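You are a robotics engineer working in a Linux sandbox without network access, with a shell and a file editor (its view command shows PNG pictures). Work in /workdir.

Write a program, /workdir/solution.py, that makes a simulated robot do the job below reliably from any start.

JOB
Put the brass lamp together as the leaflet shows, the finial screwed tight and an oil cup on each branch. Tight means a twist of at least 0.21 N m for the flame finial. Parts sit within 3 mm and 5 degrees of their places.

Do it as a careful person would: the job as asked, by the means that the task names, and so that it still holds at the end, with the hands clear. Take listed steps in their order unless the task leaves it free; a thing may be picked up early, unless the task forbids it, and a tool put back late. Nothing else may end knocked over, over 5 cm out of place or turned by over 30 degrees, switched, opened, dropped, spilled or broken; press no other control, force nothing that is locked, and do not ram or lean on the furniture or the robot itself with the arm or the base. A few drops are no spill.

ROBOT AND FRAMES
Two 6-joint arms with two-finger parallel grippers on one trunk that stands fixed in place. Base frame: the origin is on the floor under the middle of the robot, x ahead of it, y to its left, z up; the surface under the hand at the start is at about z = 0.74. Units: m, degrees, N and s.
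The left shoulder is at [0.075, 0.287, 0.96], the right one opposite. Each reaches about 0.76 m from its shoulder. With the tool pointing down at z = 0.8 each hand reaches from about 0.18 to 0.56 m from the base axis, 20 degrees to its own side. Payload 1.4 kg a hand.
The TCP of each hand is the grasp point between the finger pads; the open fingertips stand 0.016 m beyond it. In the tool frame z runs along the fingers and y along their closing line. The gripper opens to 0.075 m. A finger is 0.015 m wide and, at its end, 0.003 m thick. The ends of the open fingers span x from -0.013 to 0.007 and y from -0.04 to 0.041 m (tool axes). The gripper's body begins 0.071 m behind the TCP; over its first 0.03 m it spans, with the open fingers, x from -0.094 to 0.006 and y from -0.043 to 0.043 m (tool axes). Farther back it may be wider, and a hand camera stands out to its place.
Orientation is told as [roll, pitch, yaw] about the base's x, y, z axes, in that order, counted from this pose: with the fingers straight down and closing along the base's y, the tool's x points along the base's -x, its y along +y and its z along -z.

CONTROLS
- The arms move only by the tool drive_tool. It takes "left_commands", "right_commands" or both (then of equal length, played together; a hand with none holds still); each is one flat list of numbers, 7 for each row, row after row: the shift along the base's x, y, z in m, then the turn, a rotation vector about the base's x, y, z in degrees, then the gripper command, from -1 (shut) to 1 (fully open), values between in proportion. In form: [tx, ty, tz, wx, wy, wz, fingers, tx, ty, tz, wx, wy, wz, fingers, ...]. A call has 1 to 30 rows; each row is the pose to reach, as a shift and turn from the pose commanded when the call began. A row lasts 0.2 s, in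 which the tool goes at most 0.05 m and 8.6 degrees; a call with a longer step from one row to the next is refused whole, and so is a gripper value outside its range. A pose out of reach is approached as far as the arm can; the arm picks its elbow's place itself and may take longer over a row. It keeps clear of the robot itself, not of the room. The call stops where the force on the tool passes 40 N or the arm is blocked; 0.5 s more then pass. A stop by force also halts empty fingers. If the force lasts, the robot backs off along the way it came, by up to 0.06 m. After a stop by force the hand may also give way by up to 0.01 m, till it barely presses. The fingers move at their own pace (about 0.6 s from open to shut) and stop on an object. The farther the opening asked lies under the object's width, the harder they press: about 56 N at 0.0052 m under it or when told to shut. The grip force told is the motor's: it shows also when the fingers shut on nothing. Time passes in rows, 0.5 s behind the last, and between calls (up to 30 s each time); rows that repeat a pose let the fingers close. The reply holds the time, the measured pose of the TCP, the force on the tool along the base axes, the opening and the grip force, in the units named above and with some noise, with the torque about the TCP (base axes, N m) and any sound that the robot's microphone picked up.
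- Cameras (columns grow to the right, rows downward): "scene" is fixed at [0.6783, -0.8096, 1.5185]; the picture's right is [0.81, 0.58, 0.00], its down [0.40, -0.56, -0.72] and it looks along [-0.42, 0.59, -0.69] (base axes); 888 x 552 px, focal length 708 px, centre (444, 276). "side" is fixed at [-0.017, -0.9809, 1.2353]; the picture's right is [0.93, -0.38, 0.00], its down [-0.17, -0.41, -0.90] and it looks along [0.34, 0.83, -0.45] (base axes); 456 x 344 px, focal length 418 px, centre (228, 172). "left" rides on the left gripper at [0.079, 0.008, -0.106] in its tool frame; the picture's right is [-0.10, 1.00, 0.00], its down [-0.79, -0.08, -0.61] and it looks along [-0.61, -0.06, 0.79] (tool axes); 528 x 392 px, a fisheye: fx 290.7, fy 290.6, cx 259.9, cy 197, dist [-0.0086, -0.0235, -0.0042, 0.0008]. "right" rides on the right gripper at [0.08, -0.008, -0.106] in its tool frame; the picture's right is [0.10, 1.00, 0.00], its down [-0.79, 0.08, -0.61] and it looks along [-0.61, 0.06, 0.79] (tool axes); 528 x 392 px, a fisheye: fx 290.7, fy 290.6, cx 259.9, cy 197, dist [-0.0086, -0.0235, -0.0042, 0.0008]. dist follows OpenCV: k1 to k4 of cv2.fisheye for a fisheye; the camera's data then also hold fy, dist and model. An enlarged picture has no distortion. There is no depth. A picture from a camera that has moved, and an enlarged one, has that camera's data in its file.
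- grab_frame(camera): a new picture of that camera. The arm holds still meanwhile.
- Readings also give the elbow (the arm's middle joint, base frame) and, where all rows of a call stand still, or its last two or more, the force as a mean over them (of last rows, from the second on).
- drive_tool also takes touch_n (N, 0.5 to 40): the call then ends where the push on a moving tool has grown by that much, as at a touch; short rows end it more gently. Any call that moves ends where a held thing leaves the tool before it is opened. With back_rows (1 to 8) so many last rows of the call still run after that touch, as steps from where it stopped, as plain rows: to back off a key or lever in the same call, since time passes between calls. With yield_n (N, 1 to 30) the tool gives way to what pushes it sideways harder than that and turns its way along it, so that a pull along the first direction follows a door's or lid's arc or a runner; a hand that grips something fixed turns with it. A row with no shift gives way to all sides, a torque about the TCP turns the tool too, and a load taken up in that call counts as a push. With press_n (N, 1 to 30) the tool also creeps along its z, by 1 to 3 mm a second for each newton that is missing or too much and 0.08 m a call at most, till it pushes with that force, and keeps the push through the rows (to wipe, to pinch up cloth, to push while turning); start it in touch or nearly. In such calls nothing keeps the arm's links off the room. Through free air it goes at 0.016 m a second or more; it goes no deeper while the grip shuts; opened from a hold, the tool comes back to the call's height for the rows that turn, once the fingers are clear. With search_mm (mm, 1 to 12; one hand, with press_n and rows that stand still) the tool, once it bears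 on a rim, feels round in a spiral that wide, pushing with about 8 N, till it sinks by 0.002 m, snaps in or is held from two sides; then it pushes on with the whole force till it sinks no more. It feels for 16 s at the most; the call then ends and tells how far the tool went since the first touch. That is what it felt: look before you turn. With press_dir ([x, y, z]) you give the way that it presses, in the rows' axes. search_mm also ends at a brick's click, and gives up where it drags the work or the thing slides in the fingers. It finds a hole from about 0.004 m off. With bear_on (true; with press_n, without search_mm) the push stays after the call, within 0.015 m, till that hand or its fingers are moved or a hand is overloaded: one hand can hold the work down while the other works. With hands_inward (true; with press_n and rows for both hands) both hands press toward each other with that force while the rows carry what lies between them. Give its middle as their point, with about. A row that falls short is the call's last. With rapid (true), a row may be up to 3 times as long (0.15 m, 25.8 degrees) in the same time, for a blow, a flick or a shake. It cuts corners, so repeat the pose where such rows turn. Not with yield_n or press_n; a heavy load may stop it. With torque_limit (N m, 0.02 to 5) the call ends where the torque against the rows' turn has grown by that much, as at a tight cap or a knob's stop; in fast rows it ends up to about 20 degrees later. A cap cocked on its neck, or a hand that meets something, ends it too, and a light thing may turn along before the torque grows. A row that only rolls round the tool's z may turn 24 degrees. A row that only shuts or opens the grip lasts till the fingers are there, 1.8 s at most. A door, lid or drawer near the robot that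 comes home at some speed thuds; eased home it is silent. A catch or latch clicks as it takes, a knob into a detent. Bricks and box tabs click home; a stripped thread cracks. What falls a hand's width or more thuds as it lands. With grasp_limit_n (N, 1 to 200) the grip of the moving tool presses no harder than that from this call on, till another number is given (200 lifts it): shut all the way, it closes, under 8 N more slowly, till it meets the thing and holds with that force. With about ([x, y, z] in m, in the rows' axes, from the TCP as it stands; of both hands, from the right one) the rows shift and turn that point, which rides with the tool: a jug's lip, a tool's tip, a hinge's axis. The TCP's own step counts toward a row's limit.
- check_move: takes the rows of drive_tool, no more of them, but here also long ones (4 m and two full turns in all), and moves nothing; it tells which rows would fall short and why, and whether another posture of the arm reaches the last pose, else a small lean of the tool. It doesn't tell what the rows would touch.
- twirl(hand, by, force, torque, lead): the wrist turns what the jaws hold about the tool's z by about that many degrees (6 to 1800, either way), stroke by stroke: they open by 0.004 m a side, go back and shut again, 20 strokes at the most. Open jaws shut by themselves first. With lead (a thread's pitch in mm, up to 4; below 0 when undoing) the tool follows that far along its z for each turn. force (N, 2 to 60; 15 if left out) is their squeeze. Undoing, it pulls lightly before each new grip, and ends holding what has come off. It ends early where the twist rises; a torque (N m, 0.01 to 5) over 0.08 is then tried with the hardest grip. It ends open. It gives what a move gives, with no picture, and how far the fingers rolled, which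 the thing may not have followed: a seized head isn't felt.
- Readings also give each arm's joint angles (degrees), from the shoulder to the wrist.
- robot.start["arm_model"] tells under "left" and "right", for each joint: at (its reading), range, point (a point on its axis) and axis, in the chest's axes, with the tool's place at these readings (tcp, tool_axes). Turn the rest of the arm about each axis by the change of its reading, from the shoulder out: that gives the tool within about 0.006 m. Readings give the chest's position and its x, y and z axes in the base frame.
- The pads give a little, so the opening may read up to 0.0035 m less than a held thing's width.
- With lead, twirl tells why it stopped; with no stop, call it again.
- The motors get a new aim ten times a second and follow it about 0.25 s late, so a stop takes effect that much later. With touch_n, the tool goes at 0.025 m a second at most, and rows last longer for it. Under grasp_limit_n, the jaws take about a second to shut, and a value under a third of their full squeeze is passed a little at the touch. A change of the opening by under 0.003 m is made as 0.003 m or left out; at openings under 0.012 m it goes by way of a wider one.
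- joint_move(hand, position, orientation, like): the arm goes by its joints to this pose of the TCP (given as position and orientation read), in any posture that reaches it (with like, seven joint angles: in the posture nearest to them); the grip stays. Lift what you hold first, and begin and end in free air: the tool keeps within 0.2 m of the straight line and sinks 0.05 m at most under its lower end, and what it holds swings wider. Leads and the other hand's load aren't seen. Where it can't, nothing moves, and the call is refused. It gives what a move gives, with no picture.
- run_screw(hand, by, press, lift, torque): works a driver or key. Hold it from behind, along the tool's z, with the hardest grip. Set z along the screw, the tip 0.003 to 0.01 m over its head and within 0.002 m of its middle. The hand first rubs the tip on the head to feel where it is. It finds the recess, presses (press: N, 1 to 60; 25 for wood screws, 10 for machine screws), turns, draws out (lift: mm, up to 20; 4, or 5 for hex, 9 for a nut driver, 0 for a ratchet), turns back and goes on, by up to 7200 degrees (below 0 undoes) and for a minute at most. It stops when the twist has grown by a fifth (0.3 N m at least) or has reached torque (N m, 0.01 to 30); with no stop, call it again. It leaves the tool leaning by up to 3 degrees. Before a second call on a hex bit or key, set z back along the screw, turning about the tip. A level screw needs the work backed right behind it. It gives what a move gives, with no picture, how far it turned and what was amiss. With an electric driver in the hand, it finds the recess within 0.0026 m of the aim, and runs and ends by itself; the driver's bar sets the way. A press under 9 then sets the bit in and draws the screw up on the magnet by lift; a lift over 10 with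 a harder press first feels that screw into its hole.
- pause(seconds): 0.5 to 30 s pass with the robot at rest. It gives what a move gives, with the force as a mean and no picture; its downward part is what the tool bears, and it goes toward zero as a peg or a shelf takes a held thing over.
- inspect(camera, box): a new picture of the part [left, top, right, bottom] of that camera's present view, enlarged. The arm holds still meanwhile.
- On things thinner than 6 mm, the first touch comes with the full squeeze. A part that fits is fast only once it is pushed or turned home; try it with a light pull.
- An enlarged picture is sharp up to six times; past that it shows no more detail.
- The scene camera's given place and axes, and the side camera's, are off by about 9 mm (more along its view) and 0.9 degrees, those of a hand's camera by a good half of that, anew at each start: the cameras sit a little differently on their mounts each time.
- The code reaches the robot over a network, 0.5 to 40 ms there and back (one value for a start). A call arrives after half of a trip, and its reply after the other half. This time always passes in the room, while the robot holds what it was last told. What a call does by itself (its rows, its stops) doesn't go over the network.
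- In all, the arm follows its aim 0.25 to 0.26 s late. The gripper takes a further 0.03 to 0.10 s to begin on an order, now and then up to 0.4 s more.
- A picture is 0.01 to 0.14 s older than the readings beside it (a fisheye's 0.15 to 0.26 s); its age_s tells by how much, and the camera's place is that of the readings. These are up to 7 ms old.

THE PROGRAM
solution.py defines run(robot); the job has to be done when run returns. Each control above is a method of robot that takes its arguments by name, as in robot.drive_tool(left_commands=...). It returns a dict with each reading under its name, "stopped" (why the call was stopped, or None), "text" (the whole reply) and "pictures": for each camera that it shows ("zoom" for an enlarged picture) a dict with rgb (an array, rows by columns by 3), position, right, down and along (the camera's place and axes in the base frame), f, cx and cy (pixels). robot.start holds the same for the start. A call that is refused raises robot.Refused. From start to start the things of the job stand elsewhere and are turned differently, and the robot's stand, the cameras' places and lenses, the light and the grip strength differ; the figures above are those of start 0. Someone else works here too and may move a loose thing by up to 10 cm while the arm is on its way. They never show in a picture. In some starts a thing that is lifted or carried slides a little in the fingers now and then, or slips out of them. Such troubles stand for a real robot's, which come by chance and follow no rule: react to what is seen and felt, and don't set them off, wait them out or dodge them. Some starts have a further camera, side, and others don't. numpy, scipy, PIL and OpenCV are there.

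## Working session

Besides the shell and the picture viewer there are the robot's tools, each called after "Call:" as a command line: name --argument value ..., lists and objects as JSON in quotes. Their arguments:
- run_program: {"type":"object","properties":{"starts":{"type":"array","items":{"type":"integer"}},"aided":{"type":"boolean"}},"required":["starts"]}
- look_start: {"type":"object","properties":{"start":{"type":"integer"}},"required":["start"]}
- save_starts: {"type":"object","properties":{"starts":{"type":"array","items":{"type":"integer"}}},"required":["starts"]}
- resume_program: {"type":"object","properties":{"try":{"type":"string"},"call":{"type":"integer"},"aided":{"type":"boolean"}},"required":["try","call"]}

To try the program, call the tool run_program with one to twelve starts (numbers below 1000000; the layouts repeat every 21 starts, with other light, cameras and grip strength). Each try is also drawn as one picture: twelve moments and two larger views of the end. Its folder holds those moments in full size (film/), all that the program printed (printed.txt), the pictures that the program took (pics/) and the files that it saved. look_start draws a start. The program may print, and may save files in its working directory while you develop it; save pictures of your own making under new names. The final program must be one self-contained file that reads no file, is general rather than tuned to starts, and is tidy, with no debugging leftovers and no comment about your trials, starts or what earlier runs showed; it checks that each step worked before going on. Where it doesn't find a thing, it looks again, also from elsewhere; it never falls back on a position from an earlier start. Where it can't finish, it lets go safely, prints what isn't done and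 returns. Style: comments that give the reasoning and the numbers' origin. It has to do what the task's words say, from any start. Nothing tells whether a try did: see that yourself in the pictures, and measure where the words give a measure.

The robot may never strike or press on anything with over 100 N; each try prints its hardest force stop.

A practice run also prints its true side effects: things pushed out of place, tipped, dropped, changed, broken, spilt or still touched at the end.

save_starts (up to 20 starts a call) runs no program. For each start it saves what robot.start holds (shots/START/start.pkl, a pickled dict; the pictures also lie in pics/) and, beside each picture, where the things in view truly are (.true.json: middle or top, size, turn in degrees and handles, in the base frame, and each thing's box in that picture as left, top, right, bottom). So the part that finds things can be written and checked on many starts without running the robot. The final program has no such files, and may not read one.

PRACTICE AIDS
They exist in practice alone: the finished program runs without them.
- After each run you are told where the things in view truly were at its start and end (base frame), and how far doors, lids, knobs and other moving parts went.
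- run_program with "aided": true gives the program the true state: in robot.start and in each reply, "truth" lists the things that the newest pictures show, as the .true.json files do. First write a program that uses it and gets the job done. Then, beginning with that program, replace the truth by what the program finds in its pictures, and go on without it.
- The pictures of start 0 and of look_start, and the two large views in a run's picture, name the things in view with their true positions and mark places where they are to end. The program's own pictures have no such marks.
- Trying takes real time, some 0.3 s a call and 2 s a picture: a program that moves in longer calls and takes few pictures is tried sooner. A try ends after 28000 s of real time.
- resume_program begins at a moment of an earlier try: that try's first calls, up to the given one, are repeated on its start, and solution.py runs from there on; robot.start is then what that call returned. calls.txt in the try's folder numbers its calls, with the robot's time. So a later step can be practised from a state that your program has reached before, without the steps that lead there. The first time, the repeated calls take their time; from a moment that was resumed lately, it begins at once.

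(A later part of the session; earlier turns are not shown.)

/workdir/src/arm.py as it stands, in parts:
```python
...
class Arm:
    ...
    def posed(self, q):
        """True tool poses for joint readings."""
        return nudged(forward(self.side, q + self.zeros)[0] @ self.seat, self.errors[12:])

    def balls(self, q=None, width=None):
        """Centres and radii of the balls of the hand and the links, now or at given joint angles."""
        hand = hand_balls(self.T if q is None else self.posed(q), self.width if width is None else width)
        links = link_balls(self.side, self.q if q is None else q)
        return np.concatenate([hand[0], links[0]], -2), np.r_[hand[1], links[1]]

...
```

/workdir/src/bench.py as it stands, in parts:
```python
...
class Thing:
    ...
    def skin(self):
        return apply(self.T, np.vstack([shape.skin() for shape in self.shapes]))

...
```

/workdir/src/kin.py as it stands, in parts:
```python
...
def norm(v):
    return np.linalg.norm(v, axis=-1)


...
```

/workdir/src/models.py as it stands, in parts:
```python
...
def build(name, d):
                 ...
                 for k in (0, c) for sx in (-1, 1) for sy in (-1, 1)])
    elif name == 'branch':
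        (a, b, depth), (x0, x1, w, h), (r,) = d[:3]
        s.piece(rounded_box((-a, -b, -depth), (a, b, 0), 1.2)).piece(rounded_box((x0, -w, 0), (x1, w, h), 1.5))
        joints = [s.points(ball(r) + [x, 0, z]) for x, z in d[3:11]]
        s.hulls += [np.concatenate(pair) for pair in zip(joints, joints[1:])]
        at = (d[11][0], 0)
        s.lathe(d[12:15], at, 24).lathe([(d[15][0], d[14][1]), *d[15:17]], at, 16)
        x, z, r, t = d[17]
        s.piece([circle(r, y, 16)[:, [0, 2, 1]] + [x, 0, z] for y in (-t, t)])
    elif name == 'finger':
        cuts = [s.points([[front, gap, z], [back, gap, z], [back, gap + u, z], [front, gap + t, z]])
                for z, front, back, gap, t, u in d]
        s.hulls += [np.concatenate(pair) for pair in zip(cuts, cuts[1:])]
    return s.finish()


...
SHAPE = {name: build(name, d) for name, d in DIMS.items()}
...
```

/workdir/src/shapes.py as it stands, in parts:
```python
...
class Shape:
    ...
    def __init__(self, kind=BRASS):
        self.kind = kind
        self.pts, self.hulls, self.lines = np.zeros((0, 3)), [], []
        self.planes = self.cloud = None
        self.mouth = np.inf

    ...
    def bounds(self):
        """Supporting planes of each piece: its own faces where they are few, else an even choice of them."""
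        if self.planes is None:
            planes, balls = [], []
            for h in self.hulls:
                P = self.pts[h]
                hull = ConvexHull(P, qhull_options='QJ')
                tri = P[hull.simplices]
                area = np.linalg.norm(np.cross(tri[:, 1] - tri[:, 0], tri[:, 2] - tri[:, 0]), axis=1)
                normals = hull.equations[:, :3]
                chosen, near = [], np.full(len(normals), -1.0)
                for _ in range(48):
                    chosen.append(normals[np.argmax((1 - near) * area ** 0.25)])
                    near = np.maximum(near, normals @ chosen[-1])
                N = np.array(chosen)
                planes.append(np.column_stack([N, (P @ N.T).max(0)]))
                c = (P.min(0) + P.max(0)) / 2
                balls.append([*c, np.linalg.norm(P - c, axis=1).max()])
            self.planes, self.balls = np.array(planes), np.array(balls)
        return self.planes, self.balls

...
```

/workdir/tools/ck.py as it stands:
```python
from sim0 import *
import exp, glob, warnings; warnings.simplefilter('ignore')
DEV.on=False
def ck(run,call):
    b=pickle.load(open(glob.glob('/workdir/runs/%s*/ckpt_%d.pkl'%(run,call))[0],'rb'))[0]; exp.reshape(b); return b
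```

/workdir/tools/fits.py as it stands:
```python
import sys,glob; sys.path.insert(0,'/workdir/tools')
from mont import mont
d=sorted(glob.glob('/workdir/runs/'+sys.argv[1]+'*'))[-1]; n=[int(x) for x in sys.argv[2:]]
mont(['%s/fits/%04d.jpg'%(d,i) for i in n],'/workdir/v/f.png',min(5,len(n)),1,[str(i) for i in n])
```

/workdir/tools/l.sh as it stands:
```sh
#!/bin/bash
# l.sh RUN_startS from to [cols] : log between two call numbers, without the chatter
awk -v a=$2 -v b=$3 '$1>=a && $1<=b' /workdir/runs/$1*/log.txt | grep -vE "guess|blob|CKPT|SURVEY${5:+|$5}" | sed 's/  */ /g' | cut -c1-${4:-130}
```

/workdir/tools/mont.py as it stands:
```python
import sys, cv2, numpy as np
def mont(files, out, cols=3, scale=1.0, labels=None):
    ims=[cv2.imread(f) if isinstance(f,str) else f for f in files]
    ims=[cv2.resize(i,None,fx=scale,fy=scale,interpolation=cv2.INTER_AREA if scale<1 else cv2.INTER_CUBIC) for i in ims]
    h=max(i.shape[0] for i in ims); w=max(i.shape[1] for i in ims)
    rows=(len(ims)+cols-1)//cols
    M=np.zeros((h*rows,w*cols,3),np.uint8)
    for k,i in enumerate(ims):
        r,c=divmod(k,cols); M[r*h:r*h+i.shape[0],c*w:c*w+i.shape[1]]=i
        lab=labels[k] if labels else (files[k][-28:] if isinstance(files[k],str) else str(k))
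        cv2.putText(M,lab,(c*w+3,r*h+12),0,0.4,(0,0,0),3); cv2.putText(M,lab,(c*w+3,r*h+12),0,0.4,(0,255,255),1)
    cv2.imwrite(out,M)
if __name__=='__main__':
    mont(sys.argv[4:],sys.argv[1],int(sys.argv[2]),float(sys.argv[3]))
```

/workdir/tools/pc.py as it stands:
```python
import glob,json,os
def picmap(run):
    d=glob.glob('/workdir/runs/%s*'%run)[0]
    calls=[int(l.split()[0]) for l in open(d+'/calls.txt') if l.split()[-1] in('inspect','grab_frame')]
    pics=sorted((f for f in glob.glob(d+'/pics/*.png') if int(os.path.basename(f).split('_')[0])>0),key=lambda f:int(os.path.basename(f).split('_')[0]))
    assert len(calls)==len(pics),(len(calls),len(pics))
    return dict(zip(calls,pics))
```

```bash
cd /workdir; tools/l.sh 028_start82 1085 1202 105 'settle|fit#' | head -48; echo; tools/l.sh 028_start75 715 735 120 'settle|fit#' | head -12;  tools/l.sh 028_start75 1278 1292 150 'settle|fit#' | head
```

```text
1090 off [ 4.7 -0.8 58.5 -0.2 -0.8 -0.2] sd [4.1 2.4 2.3 2.7 2.7 6. ]
1098 off [ 5.3 -1.2 58.7 -0.7 -1.2 -0.1] sd [10.4 17.8 9.9 5.5 3.7 11.5]
1106 off [ 5.1 -0.6 58. 0.4 -1.1 -0.2] sd [3.3 2.4 2.9 2.8 2.7 5.8]
1114 off [ 5. -0.4 57.9 -0.2 -1.2 -0.2] sd [3. 2.1 2.4 2.6 2.5 5.4]
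1116 sink 50.94 0.0 [ 5. -0.3 57.6 -0.1 -1.6 -0.1] [-0.8 -1.6 1.9]
1118 sink 50.94 2.0 [ 3.6 0.6 57.6 0.1 -1. 0.2] [ 1.3 -0.6 2.4]
1120 sink 50.94 3.5 [ 5. 2.2 57.4 0.7 -1.4 0.6] [2.3 0.5 2.7]
1122 sink 50.94 3.5 [ 5.2 2.3 57. 0.7 -1.2 0.5] [0.7 0. 1.9]
1124 sink 56.5 0.0 [ 3.1 2.6 57.1 0.3 -0.6 0.4] [-0.3 -1. -1.1]
1132 off [ 2.7 3.2 57.9 0.5 -0.9 0.2] sd [4. 2.4 2.4 2.6 2.4 5.8]
1139 off [ 3. 1.9 57.7 0.3 -0.8 0.4] sd [3. 2. 2.2 2.4 2.3 5. ]
1147 off [ 3. 0.3 57.7 -0.1 -0.6 0.1] sd [2.8 2. 2. 2.3 2.2 4.8]
1153 off [ 3.1 0.3 57.8 -0.1 -0.6 -0. ] sd [2.5 1.9 1.8 2.3 2.1 4.7]
1155 sink 50.79 0.0 [ 3.4 -0.6 57.6 -0.3 -1.1 -0.1] [0.7 0. 4.4]
1157 sink 50.79 2.0 [ 4.4 -1.8 57.4 -0.4 -0.8 -0.2] [ 0.2 -0.2 2.5]
1159 sink 50.79 3.5 [ 6.9 -1.7 57.4 -0.3 -1.3 -0.1] [0.7 0.7 2.8]
1161 sink 50.79 3.5 [ 6.1 -1.6 57.2 -0.3 -1.3 -0.1] [1.9 0.6 2.3]
1163 sink 56.5 0.0 [ 3.9 -2.1 57.1 -0.5 -0.7 -0.1] [ 0.1 0.1 -0.1]
1172 off [ 3.4 -1.7 57.6 -0.4 -1. -0.2] sd [3.2 2.2 2. 2.3 2.2 5.2]
1178 off [ 4.3 -2. 58. -1. -0.9 -0.6] sd [10.7 17.9 9.8 5.3 3.4 14. ]
1185 off [ 3.9 -1.4 57.2 0.3 -0.9 -0.1] sd [3. 2.3 3. 2.6 2.5 5.4]
1193 off [ 3.5 0.2 57. -0.1 -0.8 0. ] sd [2.7 2. 2.4 2.5 2.3 5. ]
1195 sink 49.98 0.0 [ 3.7 -0.2 56.9 -0.1 -1. -0.1] [-0.4 0.8 3.8]
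1196 sink 49.98 2.0 [ 4.1 -0.1 57. 0.1 -1. 0.1] [ 1.6 -0.9 2.6]
1198 sink 49.98 3.5 [ 5.7 0.6 56.9 0.3 -1. 0.1] [ 1.7 -0.2 1. ]
1200 sink 49.98 3.5 [ 6. 1.6 56.9 0.6 -1.1 0.3] [2.2 0.4 2.7]
1202 sink 56.5 0.0 [ 5.1 1.7 57. 0.6 -0.8 0.1] [ 0.7 0.4 -0.6]
1202 TROUBLE the bowl does not go on

 727 TROUBLE a pose is out of the left arm's reach
 730 TROUBLE in recovery a pose is out of the left arm's reach
 734 TROUBLE in recovery a pose is out of the left arm's reach
1278 before close [ 0.9 -0.2 0.2 0.8 -2.4 -2.7]
1279 closed 42.8 46.6
1282 in hand 42.8 [ 1. 1.2 -0.6 -0. -0.1 -1.3]
1284 face left -12 5 0.22
1286 astray left [ 35.1 22.7 78.5 -224.9 -168.3 214.6] [2.4 8. 9.2] [ 62.4 10.6 120. -28.8 148.9 20.8]
1287 astray left [ 35.1 22.8 78.3 -223.3 -169.2 214.8] [0.8 8. 9.5] [ 62.4 10.6 120. -28.9 148.9 20.6]
1288 face left -12 20 0.33
1292 off [-8.6 -8.5 12. -3. 1.2 0.8] sd [ 4.7 2.5 3.3 4.8 10.6 12.1]
```

```bash
cd /workdir; tools/l.sh 028_start82 1066 1100 105 'xxx' | head -34; n=$(grep -E "^ *(1089|1090) .*fit#" runs/028_start82/log.txt | sed 's/.*fit#\([0-9]*\).*/\1/' | head -5); python3 tools/fits.py 028_start82 $n; cat tools/pp.py | head -20
```

```text
1066 fit#474 right tip q 0.95 sur 1 share 0.84 [-0.1 -0.7 -0. ] 
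1066 fit#475 right bowl q 0.86 sur 0 share 0.90 [-0.2 0.1 -0. ] 
1067 fit#476 left tip q 0.87 sur 1 share 1.00 [0.5 0.1 0. ] 
1067 fit#477 left bowl q 0.83 sur 6 share 0.84 [0. 0.2 1. ] 
1067 off [ 6. -0.5 58.3 -0.3 -1.3 -0.4] sd [3.3 2.2 2.4 3. 2.9 5.4]
1069 settle [-5.2 -0.5 -4.4 1.6 21.8 -0.8] [ 0.2 -7. -7. -15. -3.4 3.9]
1070 settle [-5.1 -0.5 -4.4 0.4 22.1 1.5] [ 0.2 -7. -7. -15. -2.5 3.9]
1071 settle [-5. -0.5 -4.2 1.6 21.7 -1.3] [ 0.2 -7. -7. -15. -1.8 3.9]
1072 settle [-4.9 -0.5 -4.2 1.6 21.7 -1.6] [ 0.2 -7. -7. -15. -1.1 3.9]
1073 fit#478 right tip q 0.91 sur 3 share 0.86 [-0. 1.1 -0. ] 
1073 fit#479 right bowl q 0.86 sur 0 share 0.91 [-0.1 0. -0. ] 
1074 fit#480 left tip q 0.87 sur 0 share 1.00 [ 0.3 0.1 -0. ] 
1074 fit#481 left bowl q 0.80 sur 3 share 0.85 [-0.1 0.1 0.5] 
1074 off [ 5.6 -0.4 58.3 -0.1 -1.2 -0. ] sd [3.3 2.2 2.2 2.8 2.7 5.3]
1076 sink 51.3 0.0 [ 6. -0.8 58.5 -0.2 -1.5 -0.1] [0. 0.2 3.6]
1078 sink 51.3 2.0 [ 6. -0.9 58.5 -0.2 -1.4 -0.1] [ 0.4 -0.1 2.3]
1080 sink 51.3 3.5 [ 6.3 -0.5 58.4 -0.1 -1.3 0.1] [2.1 0.1 2.6]
1082 sink 51.3 3.5 [ 6.4 -0.4 57.9 -0.2 -1. -0. ] [1. 0.5 3.9]
1084 sink 56.5 0.0 [ 5.2 -0.3 58.1 -0.2 -0.7 0.1] [ 0.8 -1.2 0.3]
1085 settle [-4.6 0.7 -4.3 4.8 15.8 1.8] [ 0.2 -6.2 -7. -15. 0.7 3.3]
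1086 settle [-4.5 0.4 -4.2 3.5 16.1 -0.2] [ 0.2 -5.6 -7. -15. 1.6 2.4]
1087 settle [-4.5 0.7 -4.2 4.4 14. 1.5] [ 0.2 -4.6 -7. -15. 3.1 1.8]
1088 settle [-4.3 0.4 -4.2 2.2 16.3 1.3] [ 0.2 -4.2 -7. -15. 3.9 1.4]
1089 fit#482 right tip q 0.92 sur 0 share 0.84 [-0. 0.6 -0. ] 
1089 fit#483 right bowl q 0.86 sur 0 share 0.90 [-0.2 -0. 0. ] 
1090 fit#484 left tip q 0.87 sur 0 share 1.00 [ 0.4 0.1 -0.1] 
1090 fit#485 left bowl q 0.80 sur 3 share 0.85 [-0. 0.1 0.8] 
1090 off [ 4.7 -0.8 58.5 -0.2 -0.8 -0.2] sd [4.1 2.4 2.3 2.7 2.7 6. ]
1092 settle [-4. 0.7 -4.7 2.8 16.9 2.2] [ 0.2 -4.2 -7. -15. 4.9 1.4]
1094 settle [-3.9 0.4 -4.6 1.5 17.2 0.5] [ 0.2 -4.2 -7. -15. 5.4 1.4]
1095 settle [-3.9 0.4 -4.5 1.4 17.2 0.2] [ 0.2 -4.2 -7. -15. 5.4 1.4]
1096 settle [-3.9 0.4 -4.5 1.4 17.2 0.2] [ 0.2 -4.2 -7. -15. 5.4 1.4]
1097 fit#486 right tip q 0.94 sur 1 share 0.86 [-0. 0.5 -0. ] 
1097 fit#487 right bowl q 0.85 sur 0 share 0.90 [ 0. 0. -0.] 
"""pp.py RUN scale cols call call ... : montage of the pictures taken at (or last before) these calls -> v/p.png"""
import sys,cv2,numpy as np
from pc import *
M=picmap(sys.argv[1]); h=int(sys.argv[2]); cols=int(sys.argv[3]); ims=[]
for c in sys.argv[4:]:
    if c[0]=='f': f=sorted(glob.glob('/workdir/runs/%s*/film/*'%sys.argv[1]))[int(c[1:])]; n=os.path.basename(f)
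    else: n=max(k for k in M if k<=int(c)); f=M[n]
    im=cv2.imread(f); s=min(h/im.shape[0],1.4*h/im.shape[1]); im=cv2.resize(im,None,fx=s,fy=s,interpolation=cv2.INTER_AREA); o=np.zeros((h,int(1.4*h)+1,3),np.uint8); o[:im.shape[0],:im.shape[1]]=im[:h]
    cv2.putText(o,str(n),(3,14),0,.5,(0,255,255),1); ims.append(o)
ims+=[ims[0]*0]*(-len(ims)%cols)
cv2.imwrite('/workdir/v/p.png',np.vstack([np.hstack(ims[i:i+cols]) for i in range(0,len(ims),cols)]))
```

View /workdir/v/f.png

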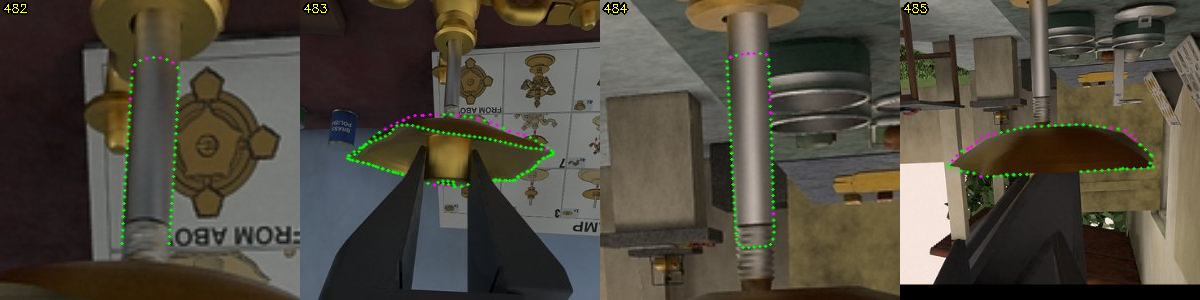

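```bash
cd /workdir; tools/l.sh 028_start82 1030 1062 105 'xxx' | grep -v settle | head -34; cat runs/028_start*/log.txt | grep -E "fit#.* tip" | sed 's/.*share [0-9.]* \[//; s/\].*//' | awk '{z=$3<0?-$3:$3; h[int(z)]++} END{for(k in h) print k,h[k]}' | sort -n | tr '\n' ';'
```

```text
1031 before close [ 0.6 -0.5 -0.8 0.1 -2.8 0.4]
1032 closed 24.2 24.0
1035 fit#457 right bowl q 0.83 sur 3 share 0.89 [ 1.2 1.1 -0.5] 
1035 in hand 24.2 [-2.7 0.1 0.8 -1.9 0.9 -1.8]
1037 face left -96 5 0.22
1042 fit#458 right tip q 0.90 sur 5 share 1.00 [-1.5 -0.2 -1.9] 
1042 fit#459 right bowl q 0.87 sur 1 share 0.91 [-0.4 -0.1 -0. ] 
1043 fit#460 left tip q 0.83 sur 1 share 1.00 [ 2.3 0.8 -0.5] 
1043 fit#461 left bowl q 0.53 sur 1 share 0.86 [ 0.3 -0.9 -0.7] REJECTED
1043 fit#462 left bowl+ q 0.55 sur 3 share 0.89 [ 4.4 -0.9 -0.8] REJECTED
1043 fit#463 left bowl+ q 0.85 sur 7 share 0.77 [-3.2 -2.2 18.6] 
1043 fit#464 left bowl+ q 0.85 sur 7 share 0.74 [-4.1 -2.8 18.7] 
1043 off [-3. -3.5 87.4 -1.7 -2.3 -1.6] sd [29.5 34.4 29.3 8.5 7.7 11.2]
1052 fit#465 right tip q 0.89 sur 3 share 1.00 [-1.9 0.3 -3.3] 
1052 fit#466 right bowl q 0.87 sur 11 share 0.90 [ 2. 2.5 -8.4] 
1053 fit#467 left tip q 0.90 sur 3 share 1.00 [ 0.7 1.5 -2. ] 
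1053 fit#468 left bowl q 0.47 sur 5 share 0.84 [ 1.2 -0.1 -1. ] REJECTED
1053 fit#469 left bowl+ q 0.84 sur 5 share 0.86 [ 0.7 -0.2 5.4] 
1053 off [ 7.3 4. 61.5 0.9 -1.8 -0.3] sd [10.4 18. 10.1 6.7 4.9 10.2]
1059 fit#470 right tip q 0.91 sur 2 share 1.00 [-0.2 -1.8 -0.2] 
1059 fit#471 right bowl q 0.85 sur 10 share 0.90 [-0.4 0.4 -3.2] 
1060 fit#472 left tip q 0.90 sur 2 share 1.00 [-0.7 0.3 0.2] 
1060 fit#473 left bowl q 0.84 sur 3 share 0.86 [-0.1 0.1 0.5] 
1060 off [ 7.2 4.1 58.6 0.9 -1.5 0.4] sd [3.1 2.6 2.6 3.5 3.3 5.8]
0 400;1 66;2 26;3 10;4 13;5 6;6 3;7 3;8 1;9 2;11 1;14 1;
```

```bash
cd /workdir; sed -n '1283,1290p' runs/028_start75/calls.txt | cut -c1-200; grep -n "^right cup" runs/028_start75/bend.txt | cut -c1-75 | head -20; grep -A1 -B1 -n "^left none [0-9]* \(5\|6\|7\|8\)[0-9]\..* 1[3-5][0-9]\.[0-9]* " runs/028_start75/bend.txt | cut -c1-75 | tail -5; ls runs/028_start75/ckpt* | tr '\n' ' ' | sed 's/runs[^ ]*ckpt_//g'; tools/l.sh 028_start75 690 740 120 'settle|fit#' | head -22
```

```text
1283 1449.4 s check_move
1284 1454.3 s drive_tool
1285 1454.9 s check_move
1286 1461.0 s drive_tool
1287 1462.6 s drive_tool
1288 1464.1 s drive_tool
1289 1464.2 s check_move
1290 1467.2 s drive_tool
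241:right cup 6 -1.089 19.602 126.206 6.469 118.484 43.834 -0.236 0.58 0.07
242:right cup 20 22.762 20.349 95.493 33.843 57.6 -41.544 -0.335 -0.647 0.8
244:right cup 1 22.21 21.905 97.436 30.242 56.615 -40.965 0.277 -0.722 0.35
245:right cup 1 22.21 22.184 97.27 30.975 56.688 -40.992 0.117 -0.538 0.51 
246:right cup 1 22.21 22.162 97.285 30.172 56.683 -40.219 0.114 -0.219 0.26
247:right cup 1 22.21 22.218 97.179 31.062 56.638 -40.748 0.113 -0.203 0.17
248:right cup 1 22.027 21.938 98.126 29.144 56.788 -40.104 0.152 -0.02 0.31
249:right cup 1 22.03 21.963 97.901 29.79 56.805 -40.26 -0.195 -0.046 0.348
250:right cup 1 22.119 21.819 98.267 28.669 56.907 -39.522 -0.238 0.082 0.2
251:right cup 1 22.119 21.829 98.119 29.577 56.89 -39.631 -0.245 0.156 0.11
252:right cup 1 22.59 21.244 99.383 27.248 58.382 -37.463 -0.281 0.4 0.004 
253:right cup 1 22.59 21.159 99.484 27.454 58.169 -38.085 0.022 0.446 0.011
254:right cup 1 22.59 21.083 99.512 27.933 58.33 -37.978 0.021 0.468 -0.018
255:right cup 1 22.59 21.052 99.49 27.655 58.218 -38.043 0.021 0.504 -0.037
261:right cup 6 -9.811 20.226 123.321 29.393 128.458 79.232 -0.49 0.272 0.5
262:right cup 19 35.183 44.308 57.59 41.634 98.508 16.982 -0.323 -0.585 0.2
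264:right cup 2 35.078 44.063 63.096 36.321 99.233 17.847 0.306 0.267 0.042
265:right cup 1 35.078 44.062 63.034 36.465 99.134 17.776 0.244 0.402 0.341
266:right cup 1 35.078 43.594 63.391 35.759 99.297 17.853 0.241 0.063 0.595
267:right cup 1 35.078 43.58 63.341 35.935 99.294 17.791 0.22 -0.452 0.716 
242-right cup 20 22.762 20.349 95.493 33.843 57.6 -41.544 -0.335 -0.647 0.8
243:left none 8 72.27 3.566 107.082 30.306 135.78 40.882 -0.503 0.316 0.087
244-right cup 1 22.21 21.905 97.436 30.242 56.615 -40.965 0.277 -0.722 0.35
1173.pkl 1220.pkl 126.pkl 1266.pkl 1349.pkl 1403.pkl 197.pkl 301.pkl 358.pkl 419.pkl 467.pkl 517.pkl 532.pkl 577.pkl 637.pkl 653.pkl 704.pkl 739.pkl 801.pkl 802.pkl 853.pkl 902.pkl 94.pkl 957.pkl  691 sink 5.06 0.0 [ 0.1 1.3 8.5 0.5 -0.2 0.3] [0.9 0.7 0.5]
 693 sink 1.49 0.0 [ 0.6 0.8 4.4 0.3 -0.4 0.3] [ 0.2 0.8 -0.7]
 694 sink -2.0 0.0 [ 0.1 0.9 0.6 0.3 -0.1 0.3] [-1.4 -0.4 -0.6]
 696 sink -6.0 1.5 [ 0.6 2. 0.4 0.8 -0.4 0.4] [-0.8 -0.3 1.4]
 704 seated branch [1 1 1] [-0.3 0.5 -0.2] 3.23
 705 PLAN branch 3.99 ('right', np.int64(780), np.int64(0)) 180
 705 RELAY branch 2.77 1.07 6.21 ('right', np.float64(2.3322749478790277))
 705 FORK -180.0 -184.5 left [ 0.4 0.1 -0.9] 2.02
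 727 TROUBLE a pose is out of the left arm's reach
 730 TROUBLE in recovery a pose is out of the left arm's reach
 734 TROUBLE in recovery a pose is out of the left arm's reach
 737 TROUBLE in recovery a pose is out of the left arm's reach
```

```bash
cd /workdir/tools; cat > t15.py <<'E'
from ck import *
b=ck('028_start75',1266); L,R=b.arms
ql=np.array([62.4,10.6,120,-28.8,148.9,20.8]); qr=np.array([22.76,20.35,95.5,33.8,57.6,-41.5])
c,r=L.balls(ql,0.05); d,s=R.balls(qr,.043); n=len(TIPS)
def nm(i): return 'finger' if i<n else 'palm%d'%(i-n) if i<len(SHUT_BALLS) else 'link%d'%(i-len(SHUT_BALLS))
G=norm(c[:,None]-d)-r[:,None]-s; i,j=np.unravel_index(G.argmin(),G.shape); print('other',G.min()*1000,nm(i),nm(j))
for t in b.things:
    g=cKDTree(t.skin()).query(c)[0]-r
    if g.min()<.04: print(t.kind,g.min()*1000,nm(g.argmin()))
g=c[:,2]-TABLE-r; print('table',g.min()*1000,nm(g.argmin()))
g=norm(np.maximum(np.maximum(TRUNK[0]-c,c-TRUNK[1]),0))-r; print('trunk',g[:-4].min()*1000,nm(g[:-4].argmin()),c[g[:-4].argmin()]*100)
print(L.posed(ql)*100, c[len(SHUT_BALLS)-1]*100)
E
python3 t15.py; tail -3 ../runs/028_start75/log.txt | head -2;  python3 pp.py 028_start75 400 3 1282 1291 1292; ls ../runs/028_start75/film
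```

```text
other -11.051246373281053 finger palm7
table 164.99999999999997 link8
trunk 122.56856771649959 link1 [ 22.3  -1.3 102.7]
[[-13.7   1.5  99.   39. ]
 [-19.1  98.1  -4.1  -3.7]
 [-97.2 -19.5 -13.1 102. ]
 [  0.    0.    0.  100. ]] [26.4 -4.9 95.3]
1426 AUDIT leaflet at [69.2 23.3 74. ] 2
1426 AUDIT block at [ 48.5 -18.5  74. ] 8
00_0s.png
01_60s.png
02_149s.png
03_286s.png
04_482s.png
05_592s.png
06_756s.png
07_910s.png
08_1247s.png
09_1379s.png
10_1510s.png
11_1583s.png
```

```bash
cd /workdir; tools/l.sh 028_start73 1440 1485 100 'settle|fit#' | head -16; echo; tools/l.sh 028_start78 990 1085 100 'settle|fit#' | head -14; echo;  tools/l.sh 028_start82 1480 1599 100 'settle|fit#' | head -16; tools/l.sh 028_start82 745 762 100 'fit#' | tail -5
```

```text
1445 off [ 0.2 0.8 10.4 0. 0.4 -0.5] sd [ 2.1 2.1 1.5 4. 4.2 10.3]
1447 sink 3.41 0.0 [ 0.7 0.6 1.9 -0.2 0.1 -0.2] [ 3. -1. -0.7]
1449 sink -6.0 1.5 [-1.2 -2.5 -0.6 -0.8 -0.1 -0.4] [ 4.9 -1.2 1.5]
1457 seated cup [0 1 1] [ 0. 0.1 -0.2] 0.61
1465 face right 24 35 0.22
1468 seated cup [1 0 0 0 1] [-0.3 -3.4 -1.1] 0.88
1468 TROUBLE a cup is not on its seat
1475 PLAN cup 0.38 ('left', np.int64(626), np.int64(18)) 0

 991 sink 16.29 0.0 [ 2.7 4.6 24.5 0.9 -0.7 0.3] [ 0.7 0.9 -0.2]
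 993 sink 16.29 2.0 [ 2.1 1.9 20.6 0.6 -0.1 0. ] [ 0.1 0.2 -1.2]
 995 sink 16.29 3.5 [ 2.6 3.1 22. 0.9 -0.5 0. ] [ 0.6 -0.5 -1.2]
 997 sink 16.29 3.5 [ 2.8 2.5 21.5 0.6 -0.2 0.1] [ 0.8 0.5 -0.8]
 999 sink 22.0 0.0 [ 2.9 2.4 26.9 0.8 -0.5 0. ] [ 0.2 -0.9 -1.7]
1006 off [ 1.2 0.6 20.1 -0.6 0.2 -0.1] sd [1.8 3.1 1.5 6.2 2.6 6.6]
1014 off [ 2. 0.4 20.6 -0.1 -0.1 0.1] sd [1.9 2.8 1.3 4.8 2.3 6.1]
1021 off [ 2.3 1.2 21.9 0.2 -0.2 0.1] sd [1.8 2.6 1.3 4.1 2.1 5.8]
1028 off [ 2.4 1.9 22.9 0.3 -0.2 0.1] sd [1.7 2.5 1.3 3.9 2.1 5.6]
1030 sink 15.86 0.0 [ 3.1 2.5 21.4 0.6 -0.5 0.1] [-0.3 -0.6 -0.6]
1032 sink 15.86 2.0 [ 3.5 1.9 18.9 0.5 -0.1 -0.2] [ 0.6 1.2 -0.4]
1034 sink 11.89 0.0 [ 4.3 2.7 17.2 0.9 -0.7 -0.1] [ 0.6 0.4 -0.7]
1036 sink 11.89 3.5 [ 3.3 2.9 16.7 0.6 -0.4 0.1] [ 1.3 0.8 -0.6]
1038 sink 11.89 3.5 [ 4.1 2. 16.3 0.5 -0.7 -0.1] [ 1.4 0.5 -1.7]

1481 off [ 6.9 4. 19.2 -0.2 -1.7 0.2] sd [12.8 22.8 16.3 7.8 7.1 23.8]
1489 off [ 7.1 3.5 19.3 -0.4 -1.6 0.8] sd [17.2 24.5 18.6 7.2 6.8 19.3]
1497 off [ 6.9 3.1 19.3 -0.5 -1.5 1.5] sd [17.9 24.2 18.2 6.9 6.4 16.4]
1506 off [10. 2.9 17.7 -0.7 -1.5 0.9] sd [ 7. 20.9 13.2 6.6 6.1 14.7]
1508 sink 10.68 0.0 [ 9. 3.6 17.3 -1.1 -1.6 0.3] [-2.7 8.1 1.9]
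1510 sink 10.68 2.0 [ 9. 3.9 17.5 -1.2 -1.7 0.3] [-1.2 6.9 1.2]
1512 sink 10.68 3.5 [ 9.3 3.2 17.8 -1.2 -1.7 0.2] [-0.9 8.5 2.2]
1514 sink 10.68 3.5 [ 8.5 3.4 17.7 -1.3 -1.8 0.1] [-1.2 6.8 0.1]
1516 sink 16.5 0.0 [ 8.3 3.6 17.8 -0.7 -1.3 0.2] [-3.1 8.3 -0.9]
1524 off [ 8.2 3.2 17.5 -0.7 -1.4 2. ] sd [ 7.7 20.9 13.2 7.4 6.6 19.7]
1533 off [ 6.1 2. 18.1 -0.8 -1.4 0.8] sd [10.4 20.2 12.6 6.5 5.8 15.7]
1542 off [ 5.4 1.7 18.4 -0.8 -1.3 0.3] sd [10.3 19.1 11. 6.2 5.5 13.6]
1549 off [ 5.3 1.5 18.4 -0.7 -1.3 0.2] sd [12.1 19.2 10.8 6. 5.5 12.3]
1551 sink 11.4 0.0 [ 5.5 1.6 18.4 -0.9 -1.6 -0. ] [-1.8 4.9 -0.1]
1553 sink 11.4 2.0 [ 5.4 1.3 18.5 -0.9 -1.6 -0.4] [-0.3 5.9 0.7]
1555 sink 11.4 3.5 [ 5.4 1.2 18.7 -1. -1.7 -0.3] [1. 4.9 1.6]
 759 settle [ -2.7 2.9 -6. -11.4 0.3 17.5] [ -3.7 7. -7. 15. -12. -8. ]
 761 settle [ -1.8 1.8 -4.4 -12.8 -1.7 17.9] [ -3.7 7. -7. 15. -11.6 -8. ]
 762 settle [ -1.8 1.8 -4.4 -12.8 -1.7 17.9] [ -3.7 7. -7. 15. -11.6 -8. ]
 762 before close [ 1.8 -1.8 4.4 12.8 1.7 -17.9]
 762 TROUBLE the fingers do not get round the branch
```

```bash
cd /workdir; tools/l.sh 028_start82 1415 1462 105 'xxx' | grep -v settle | head -40;  n=$(grep -E "^ *(14[3-5][0-9]) .*fit#" runs/028_start82/log.txt | sed 's/.*fit#\([0-9]*\).*/\1/' | head -10); python3 tools/fits.py 028_start82 $n
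```

```text
1417 fit#609 left finial q 0.85 sur 2 share 0.66 [-1.2 -0.9 -0.4] 
1417 in hand 23.4 [-0.1 0.2 0.8 -2. -2.9 0.2]
1419 face right 24 5 0.22
1422 fit#610 left bead q 0.34 sur 5 share 0.49 [1.2 2. 2.1] REJECTED
1422 fit#611 left bead+ q 0.38 sur 10 share 0.68 [0.4 3.5 4. ] REJECTED
1422 fit#612 left bead+ q 0.38 sur 6 share 0.85 [0.4 7.4 6.2] REJECTED
1422 fit#613 left finial q 0.90 sur 1 share 0.66 [-0.1 0.2 -0.1] 
1423 fit#614 right bead q 0.80 sur 5 share 0.57 [-0.5 -0.6 -2.7] 
1423 fit#615 right tip q 0.77 sur 0 share 0.31 [ 0. -0.1 -0.1] 
1423 fit#616 right finial q 0.16 sur 0 share 0.54 [-0. 0.6 -0.1] REJECTED
1423 fit#617 right finial+ q 0.23 sur 1 share 0.62 [-0.3 0.9 -1.9] REJECTED
1423 fit#618 right finial+ q 0.73 sur 9 share 0.56 [ 3.6 6.8 -21.3] REJECTED
1423 fit#619 right finial+ q 0.76 sur 10 share 0.56 [ 5.7 7.6 -21. ] REJECTED
1424 off [12.1 6.4 23.4 -0. -1.2 1.6] sd [17.6 16.5 12.3 5.8 5. 17.1]
1432 fit#620 left bead q 0.37 sur 2 share 0.41 [-1.4 0.3 1.3] REJECTED
1432 fit#621 left bead+ q 0.45 sur 10 share 0.48 [-0.6 3.5 4. ] REJECTED
1432 fit#622 left bead+ q 0.46 sur 14 share 0.95 [-6.3 10.4 8.5] REJECTED
1432 fit#623 left finial q 0.87 sur 0 share 0.66 [ 0. 0.1 -0. ] 
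1433 fit#624 right bead q 0.85 sur 1 share 0.60 [ 0.1 -0. -0. ] 
1433 fit#625 right tip q 0.68 sur 0 share 0.31 [ 0. -0.1 0. ] 
1433 fit#626 right tip+ q 0.83 sur 4 share 0.25 [-0.8 -1. -2.2] 
1433 fit#627 right finial q 0.17 sur 1 share 0.52 [-0.4 1.4 0. ] REJECTED
1433 fit#628 right finial+ q 0.31 sur 14 share 0.55 [-2.6 4. -9.8] REJECTED
1433 fit#629 right finial+ q 0.71 sur 7 share 0.55 [ 3.5 7.1 -19. ] REJECTED
1433 fit#630 right finial+ q 0.69 sur 6 share 0.53 [ -0.5 5.5 -17.9] REJECTED
1434 off [11.9 5.6 22.3 -1. -2.2 1.8] sd [23.7 21.3 15.9 5.9 5.2 15.5]
1443 fit#631 left bead q 0.46 sur 0 share 0.36 [ 1.5 0.2 -0.4] REJECTED
1443 fit#632 left bead+ q 0.42 sur 15 share 0.53 [-6.3 2.4 5. ] REJECTED
1443 fit#633 left bead+ q 0.44 sur 15 share 0.83 [-12.4 6.6 8.2] REJECTED
1443 fit#634 left finial q 0.85 sur 0 share 0.66 [-0.1 0.1 -0. ] 
1444 fit#635 right bead q 0.70 sur 7 share 0.70 [1.5 0.6 0.7] 
1444 fit#636 right bead+ q 0.96 sur 4 share 0.71 [0.7 0.9 2.1] 
1444 fit#637 right tip q 0.68 sur 2 share 0.31 [ 0.4 -0.9 0.2] 
1444 fit#638 right tip+ q 0.90 sur 6 share 0.29 [-2. 3.8 -0.4] 
1444 fit#639 right finial q 0.16 sur 0 share 0.57 [-0.2 0.7 -0.1] REJECTED
1444 fit#640 right finial+ q 0.27 sur 12 share 0.56 [ -1.6 1.7 -11. ] REJECTED
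1444 fit#641 right finial+ q 0.72 sur 9 share 0.59 [ 7.1 5.4 -20.3] REJECTED
1444 fit#642 right finial+ q 0.71 sur 7 share 0.56 [ -0.2 2.6 -19.4] REJECTED
1445 off [12.4 3.7 22.3 -0.9 -2.2 0.9] sd [30.1 27.3 21. 6.6 6.2 15. ]
1451 fit#643 left bead q 0.38 sur 12 share 0.60 [-1.9 4.6 5.6] REJECTED
```

View /workdir/v/f.png

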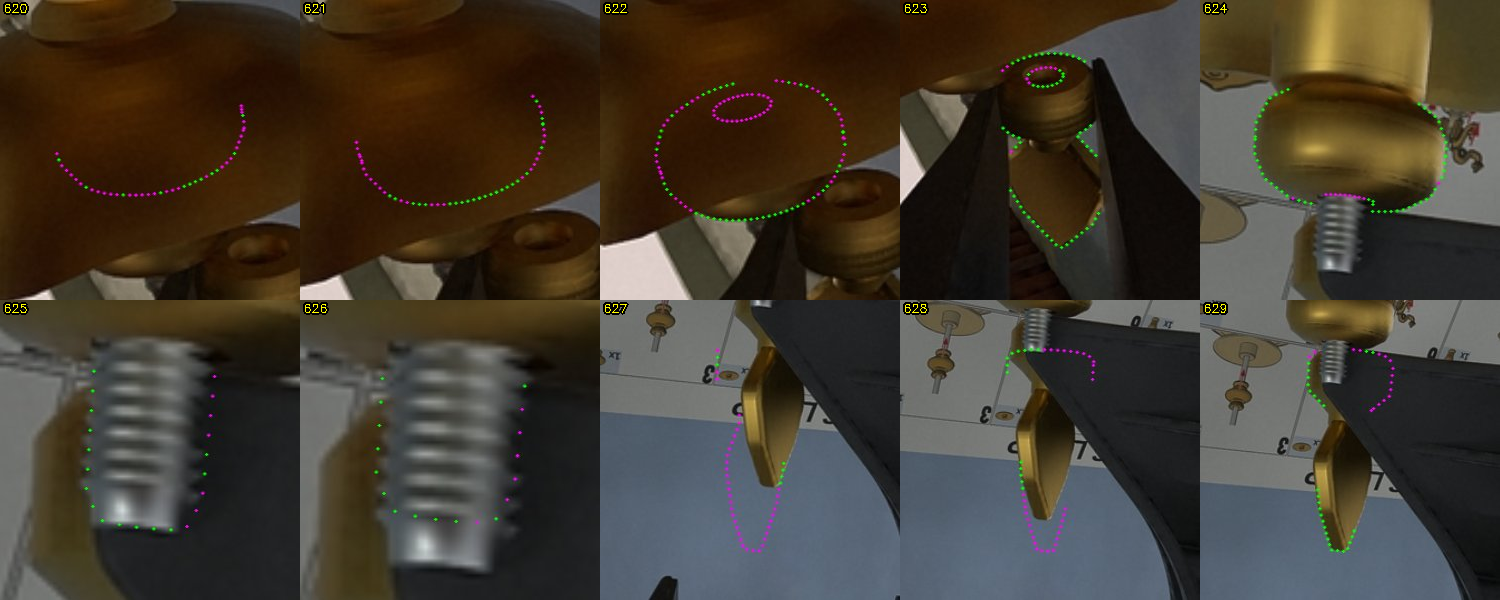

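```bash
cd /workdir; tools/ed <<'E'
sub('shapes.py',("self.mouth = np.inf","self.mouth, self.solid = np.inf, None"),("            for h in self.hulls:\n                hull = ConvexHull(self.pts[h], qhull_options='QJ')","            for h in self.hulls[:self.solid]:\n                hull = ConvexHull(self.pts[h], qhull_options='QJ')"))
sub('models.py',("""        x, z, r, t = d[17]
""","""        x, z, r, t = d[17]
        s.solid = len(s.hulls)      # the thin eye in the bend is there to see, but it does not stop the fingers
"""))
E
cd tools; cat > t16.py <<'E'
from ck import *
P=SHAPE['branch'].skin()*1000
for m,a in [((7.2,19.5),-31),((11,24),-50),((12,25),-60),((14,26),-70),((20.5,26),83),((20.5,26),90),((25,24.5),60),((26.5,24),50),((31.4,17.1),30),((36.5,9.5),55),((38,9),60),((44.5,7.5),90),((53,8),-65),((55,9),-55)]:
    n=np.array([np.cos(np.radians(a)),0,np.sin(np.radians(a))]); t=np.cross(n,[0,1,0]); X=P-[m[0],0,m[1]]
    s=X[(np.abs(X@t)<6.3)&(np.abs(X@n)<11)]@n; w=X[(np.abs(X@t)<8)]@n
    mid=np.array([m[0],0,m[1]])+n*(s.max()+s.min())/2
    print(m,a,'mid',mid,'w %.1f'%np.ptp(s),'free',w[w>s.max()+2].min(initial=99)-s.max(),s.min()-w[w<s.min()-2].max(initial=-99))
E
python3 t16.py
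```

```text
(7.2, 19.5) -31 mid [ 7.8  0.  19.1] w 11.2 free 11.057602013449905 94.1307391104883
(11, 24) -50 mid [11.6  0.  23.3] w 13.8 free 2.5991590822837463 93.04426743411825
(12, 25) -60 mid [12.4  0.  24.4] w 12.8 free 91.8598131009803 93.31149575300323
(14, 26) -70 mid [14.5  0.  24.7] w 12.9 free 2.0891954195844926 93.88396189561331
(20.5, 26) 83 mid [20.4  0.  25. ] w 12.7 free 93.71126585447863 2.037432841844695
(20.5, 26) 90 mid [20.5  0.  23.7] w 16.1 free 93.21300000000001 2.2453333333333347
(25, 24.5) 60 mid [24.9  0.  24.4] w 13.2 free 92.5907109834255 10.104685897179301
(26.5, 24) 50 mid [25.9  0.  23.3] w 13.6 free 93.1047596554921 3.9415711551589503
(31.4, 17.1) 30 mid [31.4  0.  17.1] w 9.7 free 12.761759909484134 15.540840993791601
(36.5, 9.5) 55 mid [37.1  0.  10.4] w 13.1 free 8.355749582006691 93.52961857450511
(38, 9) 60 mid [38.3  0.   9.5] w 12.9 free 7.9801133224668455 93.11979934557853
(44.5, 7.5) 90 mid [44.5  0.   8.6] w 12.3 free 2.1900000000000013 93.883
(53, 8) -65 mid [51.9  0.  10.4] w 16.3 free 93.46835618299991 2.0465864956975324
(55, 9) -55 mid [53.4  0.  11.2] w 16.4 free 93.53509757754455 2.1613587274870643
```

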